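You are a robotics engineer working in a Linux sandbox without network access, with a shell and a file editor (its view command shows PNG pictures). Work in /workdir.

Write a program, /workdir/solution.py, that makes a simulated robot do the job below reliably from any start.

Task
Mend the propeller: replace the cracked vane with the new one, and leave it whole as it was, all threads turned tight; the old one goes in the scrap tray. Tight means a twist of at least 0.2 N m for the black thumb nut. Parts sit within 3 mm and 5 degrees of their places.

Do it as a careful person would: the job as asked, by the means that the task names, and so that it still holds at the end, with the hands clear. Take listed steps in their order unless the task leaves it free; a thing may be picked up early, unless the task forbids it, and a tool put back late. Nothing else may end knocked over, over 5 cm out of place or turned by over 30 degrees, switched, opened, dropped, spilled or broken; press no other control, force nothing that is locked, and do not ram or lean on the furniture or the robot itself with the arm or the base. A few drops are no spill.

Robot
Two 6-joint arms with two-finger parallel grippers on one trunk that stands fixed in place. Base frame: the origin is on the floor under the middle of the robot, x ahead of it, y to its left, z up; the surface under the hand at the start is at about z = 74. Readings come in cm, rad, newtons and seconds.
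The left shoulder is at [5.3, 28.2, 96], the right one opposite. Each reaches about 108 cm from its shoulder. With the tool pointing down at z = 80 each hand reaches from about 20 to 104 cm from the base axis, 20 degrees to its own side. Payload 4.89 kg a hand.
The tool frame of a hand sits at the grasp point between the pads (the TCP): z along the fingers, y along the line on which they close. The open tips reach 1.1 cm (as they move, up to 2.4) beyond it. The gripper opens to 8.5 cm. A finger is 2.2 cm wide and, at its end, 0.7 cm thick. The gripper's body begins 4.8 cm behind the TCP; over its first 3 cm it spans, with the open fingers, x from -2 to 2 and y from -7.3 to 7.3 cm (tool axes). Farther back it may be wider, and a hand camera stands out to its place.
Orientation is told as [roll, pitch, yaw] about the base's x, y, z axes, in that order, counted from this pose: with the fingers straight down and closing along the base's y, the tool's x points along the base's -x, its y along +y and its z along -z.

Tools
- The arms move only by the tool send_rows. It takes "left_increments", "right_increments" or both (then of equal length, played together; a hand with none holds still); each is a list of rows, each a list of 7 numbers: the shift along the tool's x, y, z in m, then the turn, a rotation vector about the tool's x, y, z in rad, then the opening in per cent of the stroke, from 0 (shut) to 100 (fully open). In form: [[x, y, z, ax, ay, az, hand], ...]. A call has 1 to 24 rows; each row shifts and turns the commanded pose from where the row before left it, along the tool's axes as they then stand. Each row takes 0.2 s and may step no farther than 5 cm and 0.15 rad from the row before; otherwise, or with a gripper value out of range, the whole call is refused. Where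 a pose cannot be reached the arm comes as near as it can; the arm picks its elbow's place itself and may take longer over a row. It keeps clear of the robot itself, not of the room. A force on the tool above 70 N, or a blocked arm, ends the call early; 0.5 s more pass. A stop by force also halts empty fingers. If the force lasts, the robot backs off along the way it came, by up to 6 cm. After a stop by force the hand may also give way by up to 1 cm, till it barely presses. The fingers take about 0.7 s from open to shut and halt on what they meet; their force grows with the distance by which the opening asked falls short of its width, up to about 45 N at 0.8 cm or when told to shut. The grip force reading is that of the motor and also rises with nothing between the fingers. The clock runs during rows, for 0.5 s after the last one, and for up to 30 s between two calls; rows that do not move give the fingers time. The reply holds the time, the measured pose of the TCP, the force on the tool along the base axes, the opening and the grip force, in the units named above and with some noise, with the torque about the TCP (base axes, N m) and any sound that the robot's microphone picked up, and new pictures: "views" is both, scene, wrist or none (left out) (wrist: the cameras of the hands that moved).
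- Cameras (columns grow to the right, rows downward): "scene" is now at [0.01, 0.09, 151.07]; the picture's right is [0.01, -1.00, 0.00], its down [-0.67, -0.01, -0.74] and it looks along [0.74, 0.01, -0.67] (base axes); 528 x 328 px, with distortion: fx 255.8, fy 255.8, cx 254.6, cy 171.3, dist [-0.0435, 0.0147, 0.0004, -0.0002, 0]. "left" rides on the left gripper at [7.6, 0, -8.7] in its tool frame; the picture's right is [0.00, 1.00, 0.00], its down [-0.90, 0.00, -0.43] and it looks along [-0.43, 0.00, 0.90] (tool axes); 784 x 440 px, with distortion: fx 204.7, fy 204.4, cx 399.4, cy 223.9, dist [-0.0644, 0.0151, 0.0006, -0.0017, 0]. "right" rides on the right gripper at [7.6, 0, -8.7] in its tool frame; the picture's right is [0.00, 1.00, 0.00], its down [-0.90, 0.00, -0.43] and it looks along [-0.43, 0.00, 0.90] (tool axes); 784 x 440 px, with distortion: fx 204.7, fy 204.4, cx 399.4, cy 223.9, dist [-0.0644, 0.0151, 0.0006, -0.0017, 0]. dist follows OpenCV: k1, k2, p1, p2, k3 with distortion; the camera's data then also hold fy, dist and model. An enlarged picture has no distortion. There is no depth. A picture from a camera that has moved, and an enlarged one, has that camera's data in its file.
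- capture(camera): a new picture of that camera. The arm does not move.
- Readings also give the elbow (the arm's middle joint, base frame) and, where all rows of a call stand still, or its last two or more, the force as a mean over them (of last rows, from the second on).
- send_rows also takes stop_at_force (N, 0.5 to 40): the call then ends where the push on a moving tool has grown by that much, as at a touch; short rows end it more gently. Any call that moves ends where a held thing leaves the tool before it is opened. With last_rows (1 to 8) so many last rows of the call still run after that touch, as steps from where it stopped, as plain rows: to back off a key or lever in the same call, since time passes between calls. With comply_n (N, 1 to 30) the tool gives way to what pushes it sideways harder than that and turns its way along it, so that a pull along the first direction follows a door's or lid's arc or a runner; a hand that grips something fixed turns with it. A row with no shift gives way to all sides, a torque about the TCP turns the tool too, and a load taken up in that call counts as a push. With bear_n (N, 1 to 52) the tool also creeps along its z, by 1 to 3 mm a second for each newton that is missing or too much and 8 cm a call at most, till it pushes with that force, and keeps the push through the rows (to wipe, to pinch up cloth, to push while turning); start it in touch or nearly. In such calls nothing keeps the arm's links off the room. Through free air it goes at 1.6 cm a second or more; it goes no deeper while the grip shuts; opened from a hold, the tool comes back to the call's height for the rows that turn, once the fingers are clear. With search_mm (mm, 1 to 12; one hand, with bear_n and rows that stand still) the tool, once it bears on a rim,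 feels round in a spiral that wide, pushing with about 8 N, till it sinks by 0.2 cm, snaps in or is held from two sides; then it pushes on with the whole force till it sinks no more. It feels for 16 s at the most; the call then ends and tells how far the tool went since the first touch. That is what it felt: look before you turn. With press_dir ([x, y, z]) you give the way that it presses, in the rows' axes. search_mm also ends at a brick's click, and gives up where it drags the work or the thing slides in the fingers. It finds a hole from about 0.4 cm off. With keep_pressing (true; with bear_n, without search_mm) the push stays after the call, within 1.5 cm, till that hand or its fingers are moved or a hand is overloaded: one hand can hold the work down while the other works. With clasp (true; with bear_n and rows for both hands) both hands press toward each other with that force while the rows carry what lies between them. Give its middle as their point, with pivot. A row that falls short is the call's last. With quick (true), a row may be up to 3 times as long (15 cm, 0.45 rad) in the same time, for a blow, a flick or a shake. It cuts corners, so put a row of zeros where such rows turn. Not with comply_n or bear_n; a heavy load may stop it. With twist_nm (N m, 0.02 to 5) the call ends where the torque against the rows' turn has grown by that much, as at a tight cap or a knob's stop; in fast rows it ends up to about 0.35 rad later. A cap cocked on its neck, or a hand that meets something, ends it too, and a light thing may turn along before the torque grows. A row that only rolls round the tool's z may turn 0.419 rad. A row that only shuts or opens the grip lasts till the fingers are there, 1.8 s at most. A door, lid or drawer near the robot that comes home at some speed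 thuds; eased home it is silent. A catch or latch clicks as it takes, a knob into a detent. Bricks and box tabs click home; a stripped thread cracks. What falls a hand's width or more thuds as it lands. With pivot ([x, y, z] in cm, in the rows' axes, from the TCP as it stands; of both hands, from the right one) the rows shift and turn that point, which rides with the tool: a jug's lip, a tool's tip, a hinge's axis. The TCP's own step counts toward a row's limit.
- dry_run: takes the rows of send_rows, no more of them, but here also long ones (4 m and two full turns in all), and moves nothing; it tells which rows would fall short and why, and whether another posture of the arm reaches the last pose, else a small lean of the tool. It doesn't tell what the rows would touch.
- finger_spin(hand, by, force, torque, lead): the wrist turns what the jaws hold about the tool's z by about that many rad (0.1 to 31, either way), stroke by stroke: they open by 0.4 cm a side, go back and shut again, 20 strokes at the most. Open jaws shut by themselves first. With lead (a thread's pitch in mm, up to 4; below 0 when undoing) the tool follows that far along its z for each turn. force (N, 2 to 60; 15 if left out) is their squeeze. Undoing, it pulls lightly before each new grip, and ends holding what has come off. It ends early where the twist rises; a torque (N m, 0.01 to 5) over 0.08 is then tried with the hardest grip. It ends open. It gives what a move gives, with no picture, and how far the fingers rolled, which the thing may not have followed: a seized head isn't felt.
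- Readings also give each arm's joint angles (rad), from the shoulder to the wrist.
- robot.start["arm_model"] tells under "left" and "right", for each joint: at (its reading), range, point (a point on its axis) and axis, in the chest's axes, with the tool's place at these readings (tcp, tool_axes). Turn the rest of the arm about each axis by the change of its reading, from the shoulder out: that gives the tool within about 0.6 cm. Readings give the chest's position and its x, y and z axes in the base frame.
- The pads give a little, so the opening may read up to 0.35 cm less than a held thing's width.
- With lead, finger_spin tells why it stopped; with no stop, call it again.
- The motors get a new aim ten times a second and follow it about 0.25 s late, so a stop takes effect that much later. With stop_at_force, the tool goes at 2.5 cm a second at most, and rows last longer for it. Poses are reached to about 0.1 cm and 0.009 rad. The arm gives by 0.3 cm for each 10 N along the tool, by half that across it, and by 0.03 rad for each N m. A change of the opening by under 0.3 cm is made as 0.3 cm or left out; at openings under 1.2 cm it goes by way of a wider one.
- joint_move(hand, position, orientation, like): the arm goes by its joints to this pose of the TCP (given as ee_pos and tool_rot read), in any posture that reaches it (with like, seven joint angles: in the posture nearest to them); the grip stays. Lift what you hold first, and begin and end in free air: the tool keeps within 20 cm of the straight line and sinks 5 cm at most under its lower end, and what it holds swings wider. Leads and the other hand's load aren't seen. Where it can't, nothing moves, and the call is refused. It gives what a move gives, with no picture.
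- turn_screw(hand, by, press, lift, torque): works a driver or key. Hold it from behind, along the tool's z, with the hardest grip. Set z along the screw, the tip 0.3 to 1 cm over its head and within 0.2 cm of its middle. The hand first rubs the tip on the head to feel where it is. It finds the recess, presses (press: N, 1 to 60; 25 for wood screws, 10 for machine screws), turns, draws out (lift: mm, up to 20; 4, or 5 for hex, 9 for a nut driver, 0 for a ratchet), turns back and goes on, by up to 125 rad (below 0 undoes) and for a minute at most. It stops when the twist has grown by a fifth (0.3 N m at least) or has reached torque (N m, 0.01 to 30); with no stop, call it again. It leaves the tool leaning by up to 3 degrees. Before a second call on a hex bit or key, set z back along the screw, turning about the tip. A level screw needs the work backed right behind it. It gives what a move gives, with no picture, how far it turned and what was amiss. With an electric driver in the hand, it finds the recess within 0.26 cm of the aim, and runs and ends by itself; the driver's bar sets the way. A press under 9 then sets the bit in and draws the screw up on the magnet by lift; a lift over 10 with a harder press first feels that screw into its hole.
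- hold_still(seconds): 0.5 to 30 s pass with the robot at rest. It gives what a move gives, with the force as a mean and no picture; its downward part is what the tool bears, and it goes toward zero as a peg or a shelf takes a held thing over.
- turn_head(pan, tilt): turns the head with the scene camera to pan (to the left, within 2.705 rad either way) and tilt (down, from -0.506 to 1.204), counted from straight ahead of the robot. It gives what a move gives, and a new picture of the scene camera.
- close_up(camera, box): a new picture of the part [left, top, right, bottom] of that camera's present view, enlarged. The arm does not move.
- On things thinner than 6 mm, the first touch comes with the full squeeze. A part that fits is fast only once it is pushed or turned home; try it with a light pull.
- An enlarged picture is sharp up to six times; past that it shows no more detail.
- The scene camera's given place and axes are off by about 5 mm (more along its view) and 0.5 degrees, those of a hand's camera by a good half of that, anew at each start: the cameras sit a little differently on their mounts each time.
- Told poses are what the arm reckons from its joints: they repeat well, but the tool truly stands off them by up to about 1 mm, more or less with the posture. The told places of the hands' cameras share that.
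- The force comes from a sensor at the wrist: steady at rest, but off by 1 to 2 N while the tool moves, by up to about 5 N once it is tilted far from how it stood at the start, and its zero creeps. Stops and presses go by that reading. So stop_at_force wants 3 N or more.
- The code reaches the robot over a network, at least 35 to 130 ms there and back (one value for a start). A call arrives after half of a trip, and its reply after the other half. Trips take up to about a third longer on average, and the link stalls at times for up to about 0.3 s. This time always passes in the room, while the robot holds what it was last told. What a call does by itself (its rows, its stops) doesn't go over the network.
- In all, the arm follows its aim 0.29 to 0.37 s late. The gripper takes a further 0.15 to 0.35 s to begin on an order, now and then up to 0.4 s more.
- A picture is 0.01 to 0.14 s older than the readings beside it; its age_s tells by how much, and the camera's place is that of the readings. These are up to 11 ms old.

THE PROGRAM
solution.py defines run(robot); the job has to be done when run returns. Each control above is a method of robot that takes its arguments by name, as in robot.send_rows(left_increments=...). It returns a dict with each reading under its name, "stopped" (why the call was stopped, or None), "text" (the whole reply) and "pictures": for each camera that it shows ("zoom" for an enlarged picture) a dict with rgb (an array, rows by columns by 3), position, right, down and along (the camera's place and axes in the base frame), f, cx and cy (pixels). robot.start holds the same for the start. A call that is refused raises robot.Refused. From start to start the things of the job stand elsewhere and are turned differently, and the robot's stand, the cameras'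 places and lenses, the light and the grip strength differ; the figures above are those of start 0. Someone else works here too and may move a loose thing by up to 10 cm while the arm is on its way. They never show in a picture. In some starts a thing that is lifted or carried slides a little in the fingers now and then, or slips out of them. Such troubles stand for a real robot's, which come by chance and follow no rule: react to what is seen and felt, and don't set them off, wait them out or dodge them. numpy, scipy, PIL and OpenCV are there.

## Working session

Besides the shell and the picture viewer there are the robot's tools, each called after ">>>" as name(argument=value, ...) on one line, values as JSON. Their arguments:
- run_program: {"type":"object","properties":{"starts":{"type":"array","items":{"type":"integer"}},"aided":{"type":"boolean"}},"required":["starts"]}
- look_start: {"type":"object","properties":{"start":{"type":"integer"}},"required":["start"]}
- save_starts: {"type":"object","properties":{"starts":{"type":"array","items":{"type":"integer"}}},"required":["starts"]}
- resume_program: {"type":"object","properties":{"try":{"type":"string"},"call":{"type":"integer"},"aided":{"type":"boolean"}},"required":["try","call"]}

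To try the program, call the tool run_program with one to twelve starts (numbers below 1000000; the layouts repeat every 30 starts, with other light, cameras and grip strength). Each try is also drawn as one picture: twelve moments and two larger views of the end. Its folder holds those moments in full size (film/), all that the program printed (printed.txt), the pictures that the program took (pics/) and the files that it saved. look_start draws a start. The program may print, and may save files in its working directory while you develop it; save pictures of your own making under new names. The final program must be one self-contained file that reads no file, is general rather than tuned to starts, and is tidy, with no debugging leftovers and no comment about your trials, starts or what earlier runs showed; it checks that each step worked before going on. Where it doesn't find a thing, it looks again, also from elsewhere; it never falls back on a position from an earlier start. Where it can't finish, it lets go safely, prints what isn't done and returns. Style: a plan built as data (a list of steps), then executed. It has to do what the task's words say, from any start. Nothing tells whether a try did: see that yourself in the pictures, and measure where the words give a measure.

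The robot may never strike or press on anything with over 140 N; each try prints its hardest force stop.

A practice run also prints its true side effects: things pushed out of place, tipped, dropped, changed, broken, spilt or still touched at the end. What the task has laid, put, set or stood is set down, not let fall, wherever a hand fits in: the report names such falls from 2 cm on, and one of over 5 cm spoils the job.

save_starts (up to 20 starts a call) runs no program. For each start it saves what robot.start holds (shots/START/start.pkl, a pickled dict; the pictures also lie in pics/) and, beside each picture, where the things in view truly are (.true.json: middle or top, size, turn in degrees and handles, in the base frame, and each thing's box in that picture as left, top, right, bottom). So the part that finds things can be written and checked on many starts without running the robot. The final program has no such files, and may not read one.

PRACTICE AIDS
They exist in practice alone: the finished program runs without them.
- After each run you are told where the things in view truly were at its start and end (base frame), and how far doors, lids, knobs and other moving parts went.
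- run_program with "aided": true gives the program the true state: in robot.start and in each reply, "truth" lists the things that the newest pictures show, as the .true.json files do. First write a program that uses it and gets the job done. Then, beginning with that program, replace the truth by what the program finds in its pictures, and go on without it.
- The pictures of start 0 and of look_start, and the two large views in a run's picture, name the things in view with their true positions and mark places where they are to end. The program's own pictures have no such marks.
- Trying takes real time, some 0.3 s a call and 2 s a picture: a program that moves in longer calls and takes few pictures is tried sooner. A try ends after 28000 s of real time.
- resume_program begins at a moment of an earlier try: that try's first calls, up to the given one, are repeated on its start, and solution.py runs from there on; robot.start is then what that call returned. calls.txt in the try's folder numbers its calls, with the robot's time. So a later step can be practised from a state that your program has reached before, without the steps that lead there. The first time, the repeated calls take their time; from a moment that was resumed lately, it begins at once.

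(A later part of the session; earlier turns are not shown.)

```bash
cd /workdir; cat mk.sh; wc -l src/*.py dev/debug.py; cat src/a_base.py src/b_vision.py
```

```text
#!/bin/bash
cd /workdir; cat src/a_base.py src/b_vision.py src/c_arm.py src/d_things.py src/e_job.py > main.py
if [ "$1" = final ]; then cp main.py solution.py; else cat main.py dev/debug.py "$@" > solution.py; fi
python -c "import ast;ast.parse(open('solution.py').read())"; python -m pyflakes main.py 2>/dev/null
  202 src/a_base.py
  258 src/b_vision.py
  285 src/c_arm.py
  171 src/d_things.py
  770 src/e_job.py
   76 dev/debug.py
 1762 total
"""Mend the propeller: swap its cracked vane for the new one and screw it together again.

Lengths are in cm and angles in rad.  A pose is a 4 x 4 matrix in the base frame.
"""
import itertools
import math
from collections import namedtuple

import cv2
import numpy as np
from scipy.ndimage import gaussian_filter1d
from scipy.optimize import least_squares
from scipy.spatial.transform import Rotation

# ------------------------------------------------------------------ dimensions

BENCH = 74.0
HUB_RADIUS, HUB_TOP = 5.18, 2.2
STUD_CIRCLE, STUD_TOP = 3.8, 4.6
ROOT_CIRCLE, ROOT_FLOOR, ROOT_HEIGHT, NECK_WIDTH = 2.6, 0.7, 1.6, 1.0
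PROPELLER_RADIUS = 15.2
PLATE_SEAT, PLATE_THICK, BOSS_TOP, BOSS_WIDTH = 2.3, 0.55, 1.86, 2.98
NUT_SEAT, NUT_HEIGHT, NUT_WIDTH = 2.89, 2.24, 2.44
THREAD_PITCH, THREAD_LENGTH = 0.1, 0.63
TRAY_LENGTH, TRAY_WIDTH, TRAY_RIM, TRAY_FLOOR = 19.0, 13.0, 3.5, 0.4
FULL_GAP = 8.53
SIXTH = math.pi / 3
UP = np.array([0.0, 0.0, 1.0])


class Trouble(Exception):
    """A step could not be done."""


class Lost(Trouble):
    """The held thing has left the fingers, or was never caught."""


# -------------------------------------------------------------------- geometry

def turned(vector):
    return Rotation.from_rotvec(vector).as_matrix()


def pose(x=0.0, y=0.0, z=0.0, yaw=0.0, pitch=0.0, roll=0.0):
    result = np.eye(4)
    result[:3, :3] = Rotation.from_euler("xyz", [roll, pitch, yaw]).as_matrix()
    result[:3, 3] = x, y, z
    return result


def twist(six):
    """The pose made of a shift and a rotation vector."""
    result = np.eye(4)
    result[:3, :3] = turned(six[3:])
    result[:3, 3] = six[:3]
    return result


def untwist(frame):
    return np.r_[frame[:3, 3], Rotation.from_matrix(frame[:3, :3]).as_rotvec()]


def inverse(frame):
    return np.linalg.inv(frame)


def apply(frame, points):
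    return np.asarray(points, float) @ frame[:3, :3].T + frame[:3, 3]


def place(frame):
    return frame[:3, 3].copy()


def heading(frame):
    return math.atan2(frame[1, 0], frame[0, 0])


def tilt(frame):
    return math.acos(np.clip(frame[2, 2], -1, 1))


def raised(frame, height):
    return pose(z=height) @ frame


def at_height(frame, z):
    return raised(frame, z - frame[2, 3])


def wrap(angle):
    return (angle + math.pi) % (2 * math.pi) - math.pi


def bearing(start, end):
    return math.atan2(end[1] - start[1], end[0] - start[0])


def apart(a, b):
    """Distance in the plan view."""
    return math.hypot(a[0] - b[0], a[1] - b[1])


FINGERS_DOWN = np.diag([-1.0, 1.0, -1.0, 1.0])


def tool(point, yaw, lean=0.0):
    """A tool pose.  The camera lies behind the fingers as seen along yaw; lean tips the wrist forward."""
    return pose(*point, yaw=yaw, pitch=lean) @ FINGERS_DOWN


def finger_length(gap):
    return float(np.interp(gap, [0, 1.2, 2.4, 4, 7, FULL_GAP], [2.44, 2.48, 2.44, 2.28, 1.63, 1.16]))


# ---------------------------------------------------------------------- shapes

# A part is a convex body.  Its ink names the picture channel in which its outline shows;
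# it is hidden by the parts of its own layer and above.
Part = namedtuple("Part", "points ink layer")


def ring(radius, z, count=40):
    angles = np.linspace(0, 2 * math.pi, count, endpoint=False)
    return np.c_[radius * np.cos(angles), radius * np.sin(angles), np.full(count, z)]


def box(xs, ys, zs):
    return np.array([[x, y, z] for x in xs for y in ys for z in zs], float)


def grown(points, margin):
    outward = points - points.mean(0)
    return points + margin * outward / np.linalg.norm(outward, axis=1, keepdims=True)


def moved(parts, frame):
    return [part._replace(points=apply(frame, part.points)) for part in parts]


def blade_point(along, across):
    """A point of the blade's upper face; along runs from 0 to 1 and across from -1 to 1."""
    u = 3.82 + along * (8.0 + 0.65 * (1 - across ** 2))
    return [u, across * (1.8 + 1.09 * along), 0.9 + 0.05 * along + 1.07 * across]


def vane_parts(sunk=0.0):
    """The origin is under the back of the root and x runs to the tip; sunk is the root's hidden depth."""
    top, half = ROOT_HEIGHT, NECK_WIDTH / 2
    root = [[u, side * width, z] for u, width in ((0, 1.0), (2.0, half)) for side in (-1, 1) for z in (sunk, top)]
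    face = np.array([blade_point(a, b) for a in (0, 1) for b in np.linspace(-1, 1, 7)])
    return [Part(np.array(root), "yellow", 2),
            Part(box((1.8, 2.9), (-half, half), (sunk, top)), "yellow", 2),
            Part(box((2.8, 4.14), (-half, half), (0, top)), "yellow", 2),
            Part(np.r_[face, face - 0.18 * UP], "blade", 1)]


def plate_parts(holes):
    """The origin is under the middle and x runs to the first hole."""
    parts = [Part(ring(HUB_RADIUS, PLATE_THICK - 0.1), "grey", 3),
             Part(np.r_[ring(1.5, PLATE_THICK), ring(1.5, BOSS_TOP)], None, 4),
             Part(ring(0.695, BOSS_TOP), "black", 5)]
    if holes:
        parts += [Part(apply(stud_pose(k), ring(0.345, PLATE_THICK, 16)), "hole", 4) for k in range(3)]
    return parts


def nut_parts():
    head = np.r_[ring(1.23, 1.33), ring(1.23, NUT_HEIGHT - 0.07), ring(1.16, NUT_HEIGHT)]
    return [Part(head, "black", 6), Part(np.r_[ring(0.81, 0), ring(0.81, 1.4)], "black", 6),
            Part(ring(0.33, NUT_HEIGHT, 16), "bore", 7)]


def tray_parts():
    return [Part(box((-0.5, 0.5), (-0.5, 0.5), (0, 1)) * [TRAY_LENGTH, TRAY_WIDTH, TRAY_RIM], "red", 0)]


SAGGING = pose(x=2.4, z=0.78) @ pose(pitch=0.058, roll=-0.055) @ pose(x=-2.4, z=-0.75)
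LYING = pose(z=0.6, pitch=0.105, roll=-0.37)


def slot_pose(k, loose=False):
    """Where vane k sits in the hub, whose x runs along the vane that is to be changed; a loose vane sags."""
    return pose(yaw=k * SIXTH) @ pose(x=ROOT_CIRCLE, z=ROOT_FLOOR) @ (SAGGING if loose else np.eye(4))


def stud_pose(k, z=0.0):
    return pose(yaw=2 * k * SIXTH) @ pose(x=STUD_CIRCLE, z=z)


def hand_bodies(gap):
    """Convex bodies that cover a gripper, in its tool frame."""
    tip, half = finger_length(gap), gap / 2
    bodies = [box((-2.3, 2.3), (-4.2, 4.2), (-7.5, -4.9))]
    for side in (-1, 1):
        inner = side * (half - 0.04)
        bodies += [box((-1.14, 1.14), (inner, side * (half + 0.8)), (tip + 0.04, tip - 4)),
                   box((-0.9, 0.9), (inner, side * (half + 1.4)), (tip - 0.6, tip - 5)),
                   np.r_[box((-2, 2), (inner, side * (half + 3.0)), (tip - 3.9,)),
                         box((-2, 2), (side * 0.5, side * 7.6), (-6.5,))]]
    return bodies


# ---------------------------------------------------------------------- vision

class View:
    """A picture, its camera, and the bodies that stand in its way."""

    def __init__(self, picture, correction=None, screens=()):
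        self.rgb = picture["rgb"].astype(np.float32)
        self.told = np.eye(4)
        self.told[:3] = np.column_stack([picture[key] for key in ("right", "down", "along", "position")])
        self.camera = self.told if correction is None else self.told @ correction
        self.reaches = (1.2, 0.7, 0.4) if correction is None else (0.8, 0.4, 0.2, 0.12)
        self.focal = np.array([picture["f"], picture.get("fy", picture["f"])])
        self.centre = np.array([picture["cx"], picture["cy"]])
        self.distortion = picture.get("dist")
        self.clear = np.ones(self.rgb.shape[:2], np.uint8)
        self.inks = {}
        self.screen(screens)

    def screen(self, bodies):
        """Leave out the parts of the picture that these convex bodies cover."""
        for body in bodies:
            if apply(inverse(self.camera), body)[:, 2].min() > 1:
                fill(self.clear, self.project(body), 0)

    def project(self, points, camera=None):
        local = apply(inverse(self.camera if camera is None else camera), points)
        flat = local[..., :2] / np.maximum(local[..., 2:], 0.3)
        if self.distortion is not None:
            k1, k2, p1, p2, k3 = self.distortion
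            x, y = np.clip(flat[..., 0], -4, 4), np.clip(flat[..., 1], -4, 4)
            r2 = x * x + y * y
            gain = 1 + r2 * (k1 + r2 * (k2 + r2 * k3))
            flat = np.stack([x * gain + 2 * p1 * x * y + p2 * (r2 + 2 * x * x),
                             y * gain + 2 * p2 * x * y + p1 * (r2 + 2 * y * y)], -1)
        return self.centre + self.focal * flat

    def scale(self, points):
        """Pixels per cm at these points."""
        return self.focal[0] / np.maximum(apply(inverse(self.camera), points)[..., 2], 0.3)

    def sharpness(self, points):
        """A measure of how well the picture shows these points; 0 where it does not."""
        pixels = self.project(np.atleast_2d(points))
        clear = self.sample(self.clear.astype(np.float32), pixels.reshape(-1, *pixels.shape[-2:])) > 0.99
        slant = 1 + np.sum(((pixels - self.centre) / self.focal) ** 2, -1)
        return np.squeeze(clear * self.scale(points) / slant)

    def ink(self, name):
        """A channel that is about 1 higher inside a part of that ink than outside it."""
        if name not in self.inks:
            red, green, blue = cv2.split(self.rgb)
            if name in ("yellow", "blade"):
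                channel = (red - blue) / 130
            elif name == "grey":
                channel = np.log(red + 25) * 1.3
            elif name == "bore":
                channel = -np.log(red + green + blue + 25) * 1.5
            elif name == "red":
                channel = np.log((red + 10) / (green + 10)) * 0.6
            else:
                channel = -np.log(red + green + blue + 45)
            self.inks[name] = channel
        return self.inks[name]

    def sample(self, image, pixels):
        pixels = np.clip(pixels, -1e4, 1e4).astype(np.float32)
        return cv2.remap(image, pixels[..., 0], pixels[..., 1], cv2.INTER_LINEAR)


def fill(image, pixels, value):
    hull = cv2.convexHull(np.round(np.clip(pixels, -8000, 8000) * 8).astype(np.int32))
    cv2.fillConvexPoly(image, hull, value, shift=3)


def colours(rgb):
    red, green, blue = np.moveaxis(rgb + 8.0, -1, 0)
    warm, cool = np.log(red / green), np.log(blue / green)
    glare = (green > 215) & (warm > 0) & (cool < -0.12)
    return {"green": (warm < -0.2) & (cool < -0.04),
            "green or blue": warm < -0.2,
            "yellow": (warm > -0.05) & (warm < 0.6) & (cool < -0.5) & (red > 60) | glare,
            "red": (warm > 0.7) & (red > 45),
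            "grey": (abs(warm) < 0.2) & (abs(cool) < 0.35) & (green > 55),
            "black": (warm > -0.2) & (np.maximum(red, np.maximum(green, blue)) < 72)}


class Plan:
    """Pictures laid onto a level plane: a map of colours, with rows along x and columns along y."""

    def __init__(self, views, centre, half, z, scale):
        self.scale, self.z = scale, z
        half = np.broadcast_to(half, 2)
        self.corner = np.array(centre[:2]) - half
        rows, columns = np.indices((2 * half * scale).astype(int) + 1)
        self.points = np.dstack([self.corner[0] + rows / scale, self.corner[1] + columns / scale,
                                 np.full(rows.shape, z)])
        self.seen = np.zeros(rows.shape, bool)
        rgb = np.zeros(rows.shape + (3,), np.float32)
        sharpest = np.zeros(rows.shape)
        for view in views:
            pixels, sharpness = view.project(self.points), view.sharpness(self.points)
            better = sharpness > sharpest
            blur = max(0.5, 0.4 * float(view.scale([*centre[:2], z])) / scale)
            rgb[better] = view.sample(cv2.GaussianBlur(view.rgb, (0, 0), min(blur, 6)), pixels)[better]
            sharpest[better] = sharpness[better]
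            self.seen |= better
        self.rgb = rgb
        self.colour = {name: mask & self.seen for name, mask in colours(rgb).items()}

    def hide(self, mask):
        self.seen &= ~mask
        self.colour = {name: found & self.seen for name, found in self.colour.items()}

    def match(self, patches, yaws, allowed, ground, fringe):
        """The best (score, pose) for patches [(points, colour)] with the ground's colour beyond their fringe."""
        size = int((max(np.hypot(*points[:, :2].T).max() for points, _ in patches) + fringe + 2) * self.scale)
        best = (-1.0, None)

        def count(mask, canvas):
            return cv2.filter2D(mask.astype(np.float32), -1, canvas.astype(np.float32),
                                borderType=cv2.BORDER_CONSTANT)

        for yaw in yaws:
            stencil = {}
            for points, colour in patches:
                canvas = stencil.setdefault(colour, np.zeros((2 * size + 1,) * 2, np.uint8))
                fill(canvas, size + apply(pose(yaw=yaw), points)[:, 1::-1] * self.scale, 1)
            body = np.max(list(stencil.values()), 0)
            distance = cv2.distanceTransform(1 - body, cv2.DIST_L2, 5) / self.scale
            border = (distance > fringe) & (distance < fringe + 1.4)
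            inside = sum(count(self.colour[name], canvas) for name, canvas in stencil.items())
            inside /= count(self.seen, body) + 0.2 * body.sum()
            around = count(self.colour[ground], border) / (count(self.seen, border) + 0.2 * border.sum())
            score = cv2.GaussianBlur(1.44 * inside * around, (0, 0), 0.1 + 0.6 * fringe * self.scale)
            score[~allowed] = -1
            cell = np.unravel_index(score.argmax(), score.shape)
            if score[cell] > best[0]:
                best = (float(score[cell]), pose(*self.points[cell][:2], BENCH, yaw))
        return best

    def within(self, point, distance):
        return np.hypot(self.points[..., 0] - point[0], self.points[..., 1] - point[1]) <= distance


def outline(view, parts, frame):
    """Visible outline points of the parts: (ink, points in the parts' frame, outward normals in the picture)."""
    shapes = [view.project(apply(frame, part.points)) for part in parts]
    height, width = view.clear.shape
    polygons = [cv2.convexHull(shape.astype(np.float32), returnPoints=False)[:, 0] for shape in shapes]
    for index, part in enumerate(parts):
        if part.ink is None:
            continue
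        first, second = polygons[index], np.roll(polygons[index], -1)
        sides = shapes[index][second] - shapes[index][first]
        lengths = np.linalg.norm(sides, axis=1) + 1e-9
        run = np.r_[0, np.cumsum(lengths)]
        scale = float(view.scale(apply(frame, part.points.mean(0))))
        stations = np.linspace(0, run[-1], int(np.clip(run[-1] / max(3, 0.15 * scale), 12, 70)), endpoint=False)
        stations += 0.5 * stations[1]
        side = np.searchsorted(run, stations) - 1
        share = ((stations - run[side]) / lengths[side])[:, None]
        points = part.points[first[side]] * (1 - share) + part.points[second[side]] * share
        pixels = view.project(apply(frame, points))
        normals = (sides / lengths[:, None])[side] @ [[0, -1], [1, 0]]
        normals *= np.sign(np.sum(normals * (pixels - shapes[index].mean(0)), 1))[:, None]
        mask = view.clear.copy()
        for other, shape in zip(parts, shapes):
            if other is not part and (other.layer >= part.layer or {other.ink, part.ink} == {"yellow", "blade"}):
                fill(mask, shape, 0)
        keep = np.all((pixels > 4) & (pixels < [width - 5, height - 5]), 1)
        for step in (1.5, 1.5 + 0.12 * scale):
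            keep &= view.sample(mask, (pixels + step * normals)[None])[0] > 0
        if keep.any():
            yield part.ink, points[keep], normals[keep]


def find_edges(view, ink, pixels, normals, reach):
    """How far along its normal each outline point's edge lies, in pixels; NaN where none shows."""
    steps = np.linspace(-1, 1, 41)
    reach = np.maximum(reach, 3.0)
    line = pixels[:, None] + (reach[:, None] * steps * 1.25)[..., None] * normals[:, None]
    across = (normals @ [[0, 1], [-1, 0]])[:, None]
    profile = np.mean([view.sample(view.ink(ink), line + k * across) for k in (-1.5, 0, 1.5)], 0)
    spacing = float(np.median(reach)) * 1.25 / 20
    width = max(1.0, 1.1 / spacing)
    drop = -gaussian_filter1d(profile, width, axis=1, order=1, mode="nearest") * width * 2.5
    peak = np.clip((drop * (1 - 0.6 * steps ** 2)).argmax(1), 1, 39)
    rows = np.arange(len(peak))
    before, here, after = drop[rows, peak - 1], drop[rows, peak], drop[rows, peak + 1]
    fraction = np.clip(0.5 * (after - before) / np.maximum(2 * here - before - after, 1e-6), -1, 1)
    offsets = (peak + fraction - 20) / 20 * reach * 1.25
    return np.where((here > 0.12) & (abs(offsets) < 1.1 * reach), offsets, np.nan)


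Fit = namedtuple("Fit", "pose share count correction")
WEIGHTS = {"blade": 0.25, "black": 1.5, "hole": 1.5, "bore": 1.5}
CAMERA_SPREAD = np.array([0.3, 0.3, 0.4, 0.006, 0.006, 0.006])


def fit(views, parts, start, spread, reaches=(0.5, 0.25, 0.12), calibrate=False):
    """Lay the parts' outline on the edges in the views.

    spread says how far each of the six freedoms may be off start, in the parts' frame (0 holds it).
    share tells how much of the visible outline was found.  calibrate also solves for the camera's mount.
    """
    spread = np.r_[spread, CAMERA_SPREAD if calibrate else np.zeros(6)]
    loose = spread > 0
    values = np.zeros(12)
    mount = inverse(views[0].told) @ views[0].camera

    def misses(free, marks):
        trial = np.zeros(12)
        trial[loose] = free
        frame, correction = start @ twist(trial[:6]), mount @ twist(trial[6:])
        return np.concatenate([np.sum((view.project(apply(frame, points), view.told @ correction) - targets)
                                      * normals, 1) / scale for view, points, normals, targets, scale in marks])

    share = count = 0
    for reach in reaches:
        frame, marks, weights, count = start @ twist(values[:6]), [], [], 0
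        for view in views:
            view.camera = view.told @ mount @ twist(values[6:])
            for ink, points, normals in outline(view, parts, frame):
                pixels, scale = view.project(apply(frame, points)), view.scale(apply(frame, points))
                slack = 0.3 if ink == "blade" else 0
                offsets = find_edges(view, ink, pixels, normals, max(reach, slack) * scale)
                found = ~np.isnan(offsets)
                count += len(found)
                marks.append((view, points[found], normals[found],
                              (pixels + offsets[:, None] * normals)[found], scale[found]))
                weights.append(np.full(found.sum(), WEIGHTS.get(ink, 1.0)))
        if sum(map(len, weights)) < 8:
            return Fit(frame, 0.0, count, mount)
        weights = np.concatenate(weights)
        noise = 0.3 * reach

        def cost(free):
            errors = misses(free, marks) * weights / noise
            softened = np.sign(errors) * np.sqrt(np.log1p(errors ** 2))
            return np.r_[softened, free / spread[loose]]

        values[loose] = least_squares(cost, values[loose], x_scale=spread[loose], max_nfev=20).x
        share = float(np.sum(abs(misses(values[loose], marks)) * np.minimum(weights, 1) < 0.6 * reach)) / count
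    return Fit(start @ twist(values[:6]), share, count, mount @ twist(values[6:]))


def crack_share(view, vane):
    """How much of the blade is covered by dark lines; None if too little of it is in sight."""
    face = np.array([[blade_point(a, b) for b in np.linspace(-0.8, 0.8, 5)] for a in np.linspace(0.1, 0.92, 5)])
    pixels = view.project(apply(vane, cv2.resize(face, (90, 150))))
    seen = view.sample(view.clear, pixels) > 0
    if seen.mean() < 0.6:
        return None
    red = cv2.GaussianBlur(view.sample(view.rgb[..., 0], pixels), (0, 0), 0.7)
    around = cv2.morphologyEx(red, cv2.MORPH_CLOSE, np.ones((9, 9), np.uint8))
    return float(np.mean(((red < 0.68 * around) & (around > 60))[seen]))
```

```bash
cd /workdir; cat src/c_arm.py src/d_things.py
```

```text
# ------------------------------------------------------------------------ arms

ROW_SHIFT, ROW_TURN, ROW_ROLL, CALL_ROWS = 4.8, 0.145, 0.415, 24
STILL = np.zeros(6)
JOINTS = [0, 1, 3, 4, 5, 6]
ELBOW_BEND = 0.28


class Body:
    """The robot, its newest readings and its two arms."""

    def __init__(self, robot):
        self.robot = robot
        self.readings = dict(robot.start)
        self.left, self.right = Arm(self, "left"), Arm(self, "right")

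    def call(self, control, **arguments):
        try:
            reply = getattr(self.robot, control)(**arguments)
        except self.robot.Refused as refusal:
            raise Trouble(f"{control} was refused: {refusal}") from refusal
        self.readings.update(reply)
        return reply

    def screens(self, cargo=True):
        """The bodies that may stand in a camera's way."""
        arms = (self.left, self.right)
        bodies = [apply(arm.pose, body) for arm in arms for body in hand_bodies(arm.gap)]
        return bodies + [apply(arm.cargo_pose, grown(part.points, 0.25))
                         for arm in arms if cargo and arm.cargo for part in arm.cargo.parts()]

    def other(self, arm):
        return self.left if arm is self.right else self.right


class Arm:
    def __init__(self, body, side):
        self.body, self.side = body, side
        start = body.robot.start
        model = start["arm_model"][side]
        chest = np.eye(4)
        chest[:3] = np.column_stack([*start["chest axes"], start["chest position"]])
        self.rest_angles = np.array(model["at"])[JOINTS]
        self.limits = np.array(model["range"])[JOINTS]
        self.axes = np.array(model["axis"])[JOINTS] @ chest[:3, :3].T
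        self.pivots = apply(chest, np.array(model["point"])[JOINTS])
        self.shoulder = self.pivots[0]
        self.rest = self.pose
        self.lens = View(start["pictures"][side])
        self.mount = inverse(self.rest) @ self.lens.told
        self.correction, self.asked_gap = None, FULL_GAP
        self.cargo = self.held = None       # the thing in the fingers, and its pose in the tool frame

    def reading(self, name):
        return np.array(self.body.readings[f"{self.side}_{name}"], float)

    @property
    def pose(self):
        return pose(*self.reading("ee_pos"), *self.reading("tool_rot")[::-1]) @ FINGERS_DOWN

    @property
    def gap(self):
        return float(self.reading("finger_gap"))

    @property
    def yaw(self):
        return tool_yaw(self.pose)

    def azimuth(self, point):
        """The tool's yaw over this point with the last joint in the middle of its range."""
        sideways = (self.pivots[-1] - self.shoulder) @ self.axes[1]
        return bearing(self.shoulder, point) - math.asin(sideways / max(apart(self.shoulder, point), 20.0))

    def upright(self, point, z, turn=0.0):
        """The fingers-down pose over the point, turned from the middle of the last joint's range."""
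        return tool([point[0], point[1], z], self.azimuth(point) + turn)

    # .................................................................... reach

    def forward(self, angles):
        chain, columns = np.eye(4), []
        for axis, pivot, change in zip(self.axes, self.pivots, angles - self.rest_angles):
            columns.append((chain[:3, :3] @ axis, apply(chain, pivot)))
            joint = np.eye(4)
            joint[:3, :3] = cv2.Rodrigues(axis * change)[0]
            joint[:3, 3] = pivot - joint[:3, :3] @ pivot
            chain = chain @ joint
        tip = chain @ self.rest
        axes, pivots = map(np.array, zip(*columns))
        return tip, np.c_[np.cross(axes, tip[:3, 3] - pivots) / 30, axes].T

    def solve(self, target):
        """Joint angles for the pose in the arm's usual posture, and what is left of the way there."""
        angles = self.rest_angles.copy()
        swing = self.azimuth(place(target)) - self.azimuth(place(self.rest))
        angles[0] += swing * self.axes[0][2]
        angles[5] += wrap(tool_yaw(target) - tool_yaw(self.rest) - swing) * self.axes[5][2]
        for _ in range(40):
            tip, jacobian = self.forward(angles)
            miss = np.r_[(target[:3, 3] - tip[:3, 3]) / 30, cv2.Rodrigues(target[:3, :3] @ tip[:3, :3].T)[0][:, 0]]
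            if np.linalg.norm(miss) < 1e-3:
                break
            step = np.linalg.solve(jacobian.T @ jacobian + 1e-3 * np.eye(6), jacobian.T @ miss)
            angles += step * min(1.0, 0.4 / abs(step).max())
            angles[2] = max(angles[2], 0.1)
        angles[5] = wrap(angles[5])
        return angles, float(np.linalg.norm(miss))

    def stretches_to(self, target):
        angles, miss = self.solve(target)
        return miss < 2e-3 and angles[2] > ELBOW_BEND

    def reaches(self, *targets, spare=0.05):
        """Whether the arm gets to all these poses with room left in every joint."""
        def within_limits(angles):
            return np.all((angles > self.limits[:, 0] + spare) & (angles < self.limits[:, 1] - spare))

        return all(apart(self.shoulder, place(target) - 24 * target[:3, 2]) < 96 and self.stretches_to(target)
                   and within_limits(self.solve(target)[0]) for target in targets)

    def drawn_in(self, frame):
        """The pose, shifted toward the shoulder as far as it has to be to lie within reach."""
        inward = bearing(place(frame), self.shoulder)
        shifted = (pose(pull * math.cos(inward), pull * math.sin(inward)) @ frame for pull in np.arange(0, 25, 0.5))
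        return next(filter(self.stretches_to, shifted), frame)

    # ................................................................... moving

    def send(self, rows, **options):
        """Play rows of [shift in cm, turn] at the opening last asked; tell why they stopped, if they did."""
        opening = 100 * min(self.asked_gap, FULL_GAP) / FULL_GAP
        rows = [[*map(float, np.array(row[:3]) / 100), *map(float, row[3:]), opening] for row in rows]
        stopped = None
        for first in range(0, len(rows), CALL_ROWS):
            reply = self.body.call("send_rows", **{f"{self.side}_increments": rows[first:first + CALL_ROWS]},
                                   **options)
            stopped = reply["stopped"]
            if stopped:
                break
        if self.cargo:
            if stopped and "left the tool" in stopped:
                self.body.call("hold_still", seconds=1.0)
            if self.gap < 0.6 * self.cargo.width:
                thing, self.cargo = self.cargo, None
                thing.dropped(self.pose @ self.held)
                raise Lost(f"the {thing.name} slipped out of the fingers")
        return stopped

    def leg(self, start, end, step, wrist):
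        """Poses along a straight line, turning the way that the last joint allows."""
        first, last = tool_yaw(start), tool_yaw(end)
        turn = wrap(last - first)
        angles = self.solve(end)[0]
        joint_turn = (angles[0] - wrist[0]) * self.axes[0][2] + (angles[5] - wrist[1]) * self.axes[5][2]
        turn += 2 * math.pi * round((joint_turn - turn) / (2 * math.pi))
        lean = turned(-first * UP) @ start[:3, :3]
        change = Rotation.from_matrix(lean.T @ turned(-last * UP) @ end[:3, :3]).as_rotvec()
        shift, swing = place(end) - place(start), abs(turn) + np.linalg.norm(change)
        count = max(1, math.ceil(max(np.linalg.norm(shift) / step, swing / ROW_TURN)))
        poses = []
        for share in np.arange(1, count) / count:
            between = pose(*(place(start) + share * shift))
            between[:3, :3] = turned((first + share * turn) * UP) @ lean @ turned(share * change)
            poses.append(self.drawn_in(between) if swing > 0.3 else between)
        return poses + [end], angles[[0, 5]]

    def path(self, targets, step):
        poses, wrist = [self.pose], self.reading("joint angles")[[0, 6]]
        for target in targets:
            leg, wrist = self.leg(poses[-1], target, step, wrist)
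            poses += leg
        return poses

    def follow(self, poses, **options):
        """Go through the poses, the first of which is the present one."""
        rows = []
        for before, after in zip(poses, poses[1:]):
            row = untwist(inverse(before) @ after)
            count = max(1, math.ceil(np.linalg.norm(row[:3]) / ROW_SHIFT))
            rows += [np.r_[row[:3] / count, 0, 0, 0]] * (count - 1) + [np.r_[row[:3] / count, row[3:]]]
        return self.send(rows if options else rows + [STILL], **options)

    def miss(self, target):
        return float(np.linalg.norm(place(target) - place(self.pose)))

    def move(self, *targets, step=4.0, gap=None):
        """Go through free air."""
        if gap is not None:
            self.asked_gap = gap
        self.travel(self.path(targets, step))

    def travel(self, poses):
        stopped = self.follow(poses)
        if stopped and "left the tool" not in stopped:
            raise Trouble(f"the {self.side} arm was {stopped}")
        if 0.4 < self.miss(poses[-1]) < 3.0:
            self.follow(self.path(poses[-1:], 1.0))
        if self.miss(poses[-1]) > 1.0:
            raise Trouble(f"the {self.side} arm did not get to {np.round(place(poses[-1]))}")

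    def settle(self, target, within, tries=5):
        """Close in on the pose, as far as the plan view goes."""
        for _ in range(tries):
            if apart(place(target), place(self.pose)) < within and self.miss(target) < within + 0.12:
                return
            self.follow(self.path([target], 1.0))

    def feel(self, target, force=4.0, step=0.1):
        """Go slowly until something is touched; tell whether it was."""
        return bool(self.follow(self.path([target], step), stop_at_force=force))

    def wiggle_down(self, z):
        """Bear down lightly and sway from side to side until the tool is below z; tell whether it is."""
        for sway in (0.12, 0.22, 0.22, 0.12):
            if self.pose[2, 3] > z:
                steps = np.diff(sway * np.sin(np.linspace(0, 4 * math.pi, 17)))
                self.send([[0, step, 0, 0, 0, 0] for step in steps], bear_n=4, press_dir=(-self.pose[2, :3]).tolist())
        return self.pose[2, 3] <= z

    def lift(self, z, step=1.5):
        if self.pose[2, 3] < z:
            self.move(at_height(self.pose, z), step=step)

    def roll(self, angle, gap, rise=0.0, pace=ROW_ROLL, **options):
        """Set the fingers, then turn the upright tool about itself; positive is clockwise from above."""
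        wait = [] if gap == self.asked_gap else [STILL]
        self.asked_gap = gap
        count = max(1, math.ceil(abs(angle) / pace))
        return self.send(wait + [[0, 0, -rise / count, 0, 0, angle / count]] * count, **options)

    def room_to_roll(self, direction):
        """How far the last joint can still go, clockwise (1) or the other way (-1)."""
        return self.limits[5, 1] - 0.1 + direction * self.axes[5][2] * self.reading("joint angles")[6]

    def open(self, gap):
        self.asked_gap, self.cargo = gap, None
        self.send([STILL] * 2)

    def grip(self, width, slack=0.25):
        self.asked_gap = 0.0
        self.send([STILL] * 2)
        if self.reading("finger_force") < 15 or self.gap > width + slack:
            self.body.call("hold_still", seconds=0.7)
        if abs(self.gap - width) > slack:
            raise Lost(f"the fingers shut to {self.gap:.1f} cm instead of {width:.1f}")

    def take(self, thing):
        """Note that the fingers now hold the thing, which lies where it was last seen."""
        self.cargo, self.held = thing, inverse(self.pose) @ thing.pose

    def carrying(self, frame):
        """The tool pose that puts the held thing at this pose."""
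        return frame @ inverse(self.held)

    @property
    def cargo_pose(self):
        return self.pose @ self.held

    def load(self):
        """The downward pull on the tool at rest, N."""
        self.body.call("hold_still", seconds=0.6)
        return -float(self.reading("mean force")[2])

    # .................................................................. looking

    def view(self):
        picture = self.body.call("capture", camera=self.side)["pictures"][self.side]
        return View(picture, self.correction, self.body.screens())

    def look(self, point, radius, at_cargo=False):
        """An enlarged picture of what lies within radius of the point."""
        camera = self.pose @ self.mount
        height, width = self.lens.clear.shape
        depth = max(apply(inverse(camera), point)[2], 1.0)
        half = np.clip(self.lens.focal[0] * radius / depth, height / 12, height / 2) * np.array([width / height, 1])
        middle = np.clip(self.lens.project(point, camera), half, [width, height] - half)
        corners = [int(round(value)) for value in (*(middle - half), *(middle + half))]
        picture = self.body.call("close_up", camera=self.side, box=corners)["pictures"]["zoom"]
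        return View(picture, self.correction, self.body.screens(cargo=not at_cargo))


def tool_yaw(frame):
    return math.atan2(-frame[0, 1], frame[1, 1])


# ---------------------------------------------------------------------- things

LEVEL = (1.0, 1.0, 0, 0, 0, 0.1)
HOLDER_FLOOR = 0.76


class Thing:
    """Something on the bench: how it looks, and where it was last seen."""

    name, radius, middle, spread, width = "", 5.0, (0, 0, 0), LEVEL, 0.0
    yaws, map_scale, ground, fringe = (0.0,), 3.0, "green or blue", 0.3

    def __init__(self, frame=None):
        self.pose = frame

    @property
    def centre(self):
        return apply(self.pose, self.middle)

    def points(self):
        return np.concatenate([part.points for part in self.parts()])

    def refine(self, view):
        """The fitted pose, if the view shows the thing about where it is expected."""
        result = fit([view], self.parts(), self.pose, self.spread, view.reaches)
        return result.pose if result.share > 0.55 and result.count > 30 else None

    def spotted(self, frame):
        """Take a rough place from a map."""
        self.pose = frame

    def dropped(self, frame):
        """Expect the thing on the bench under this pose."""
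        self.pose = pose(*place(frame)[:2], BENCH, heading(frame))


class Propeller(Thing):
    """Its x runs along the vane that is to be changed."""

    name, radius, middle = "propeller", 7.5, (0, 0, HUB_TOP)
    yaws = np.radians(np.arange(0, 60, 4))

    def __init__(self):
        super().__init__()
        self.vanes, self.plate_on, self.clamped = set(range(6)), True, True
        self.first_stud = SIXTH / 2
        self.nut_rise = {k: 0.0 for k in range(3)}

    def seat(self):
        return pose(z=PLATE_SEAT + (0 if self.clamped else 0.07), yaw=self.first_stud)

    def stud(self, k, z=0.0):
        return pose(yaw=self.first_stud) @ stud_pose(k, z)

    def stud_place(self, k):
        return place(self.pose @ self.stud(k))

    def parts(self):
        parts = [part for k in self.vanes
                 for part in moved(vane_parts(1.5), slot_pose(k, not self.clamped))]
        if self.plate_on:
            parts += moved(plate_parts(holes=False), self.seat())
        else:
            parts.append(Part(ring(HUB_RADIUS, HUB_TOP - 0.15), "grey", 0))
        for k in range(3):
            if k not in self.nut_rise:
                parts += moved([Part(np.r_[ring(0.33, HUB_TOP), ring(0.33, STUD_TOP)], None, 6)], self.stud(k))
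            else:
                parts += moved(nut_parts(), self.stud(k, NUT_SEAT + self.nut_rise[k]))
        return parts

    def peaks(self):
        """What stands up from the hub: (place, radius, top)."""
        return [(self.centre, BOSS_WIDTH / 2, BENCH + PLATE_SEAT + BOSS_TOP)] + [
            (self.stud_place(k), NUT_WIDTH / 2, BENCH + NUT_SEAT + NUT_HEIGHT + self.nut_rise[k])
            if k in self.nut_rise else (self.stud_place(k), 0.35, BENCH + STUD_TOP) for k in range(3)]

    def patches(self):
        blade = vane_parts()[-1].points
        return [(apply(slot_pose(k), blade), "yellow") for k in range(6)] + [(ring(HUB_RADIUS, 0), "grey")]

    def spotted(self, frame):
        sixths = 0 if self.pose is None else round(wrap(heading(self.pose) - heading(frame)) / SIXTH)
        self.pose = frame @ pose(yaw=sixths * SIXTH)


class Plate(Thing):
    name, radius, middle, width = "clamp plate", 6.5, (0, 0, PLATE_THICK), BOSS_WIDTH

    def parts(self):
        return plate_parts(holes=True)

    def points(self):
        return np.r_[ring(HUB_RADIUS, 0), ring(HUB_RADIUS, PLATE_THICK)]

    def patches(self):
        return [(ring(HUB_RADIUS, 0), "grey")]

    def refine(self, view):
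        disc = fit([view], plate_parts(holes=False), self.pose, (1, 1, 0, 0, 0, 0), (0.8, 0.4, 0.2))
        if disc.share < 0.55:
            return None
        angles = np.radians(np.arange(360))
        circle = view.project(apply(disc.pose, ring(STUD_CIRCLE, PLATE_THICK, 360)))[None]
        darkness = view.sample(view.ink("hole"), circle)[0]
        spots = gaussian_filter1d(darkness, 2.5, mode="wrap") - gaussian_filter1d(darkness, 10, mode="wrap")
        spots *= cv2.erode(view.sample(view.clear, circle), np.ones((1, 15), np.uint8))[0]
        start = disc.pose @ pose(yaw=angles[spots.reshape(3, 120).sum(0).argmax()])
        result = fit([view], self.parts(), start, LEVEL, (0.25, 0.12))
        return result.pose if result.share > 0.55 else None


class Nut(Thing):
    name, radius, middle, spread, width = "thumb nut", 3.5, (0, 0, 1.4), (1, 1, 0, 0, 0, 0), NUT_WIDTH
    map_scale = 5.0

    def parts(self):
        return nut_parts()

    def patches(self):
        return [(ring(1.2, 0), "black")]


class Vane(Thing):
    radius, middle, width = 6.0, (4.0, 0, 0.8), NECK_WIDTH
    yaws = np.radians(np.arange(0, 360, 6))

    def __init__(self, name):
        super().__init__()
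        self.name, self.socketed = name, True

    def parts(self):
        return vane_parts(1.5 if self.socketed else 0.0)

    def patches(self):
        return [(part.points, "yellow") for part in vane_parts()]

    def refine(self, view):
        level = pose(*place(self.pose), heading(self.pose))
        attitude = inverse(level) @ self.pose
        result = fit([view], moved(self.parts(), attitude), level, LEVEL, view.reaches)
        return result.pose @ attitude if result.share > 0.55 and result.count > 30 else None

    def spotted(self, frame):
        self.pose = frame @ (pose(z=HOLDER_FLOOR) @ SAGGING if self.socketed else LYING)

    def dropped(self, frame):
        self.socketed = False
        self.spotted(pose(*place(frame)[:2], BENCH, heading(frame)))


class Tray(Thing):
    name, radius, middle = "scrap tray", 13.0, (0, 0, TRAY_RIM / 2)
    yaws, map_scale, fringe = np.radians(np.arange(0, 180, 6)), 2.0, 1.5

    def parts(self):
        return tray_parts()

    def patches(self):
        return [(tray_parts()[0].points, "red")]

    def refine(self, view):
        result = fit([view], self.parts(), self.pose, self.spread, (2.0, 1.0, 0.5))
        return result.pose if result.share > 0.55 and result.count > 20 else None

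    def distance(self, points):
        """How far these points lie outside the tray in the plan view; negative inside it."""
        beyond = abs(apply(inverse(self.pose), points)[..., :2]) - [TRAY_LENGTH / 2, TRAY_WIDTH / 2]
        return np.linalg.norm(np.maximum(beyond, 0), axis=-1) + np.minimum(beyond.max(-1), 0)
```

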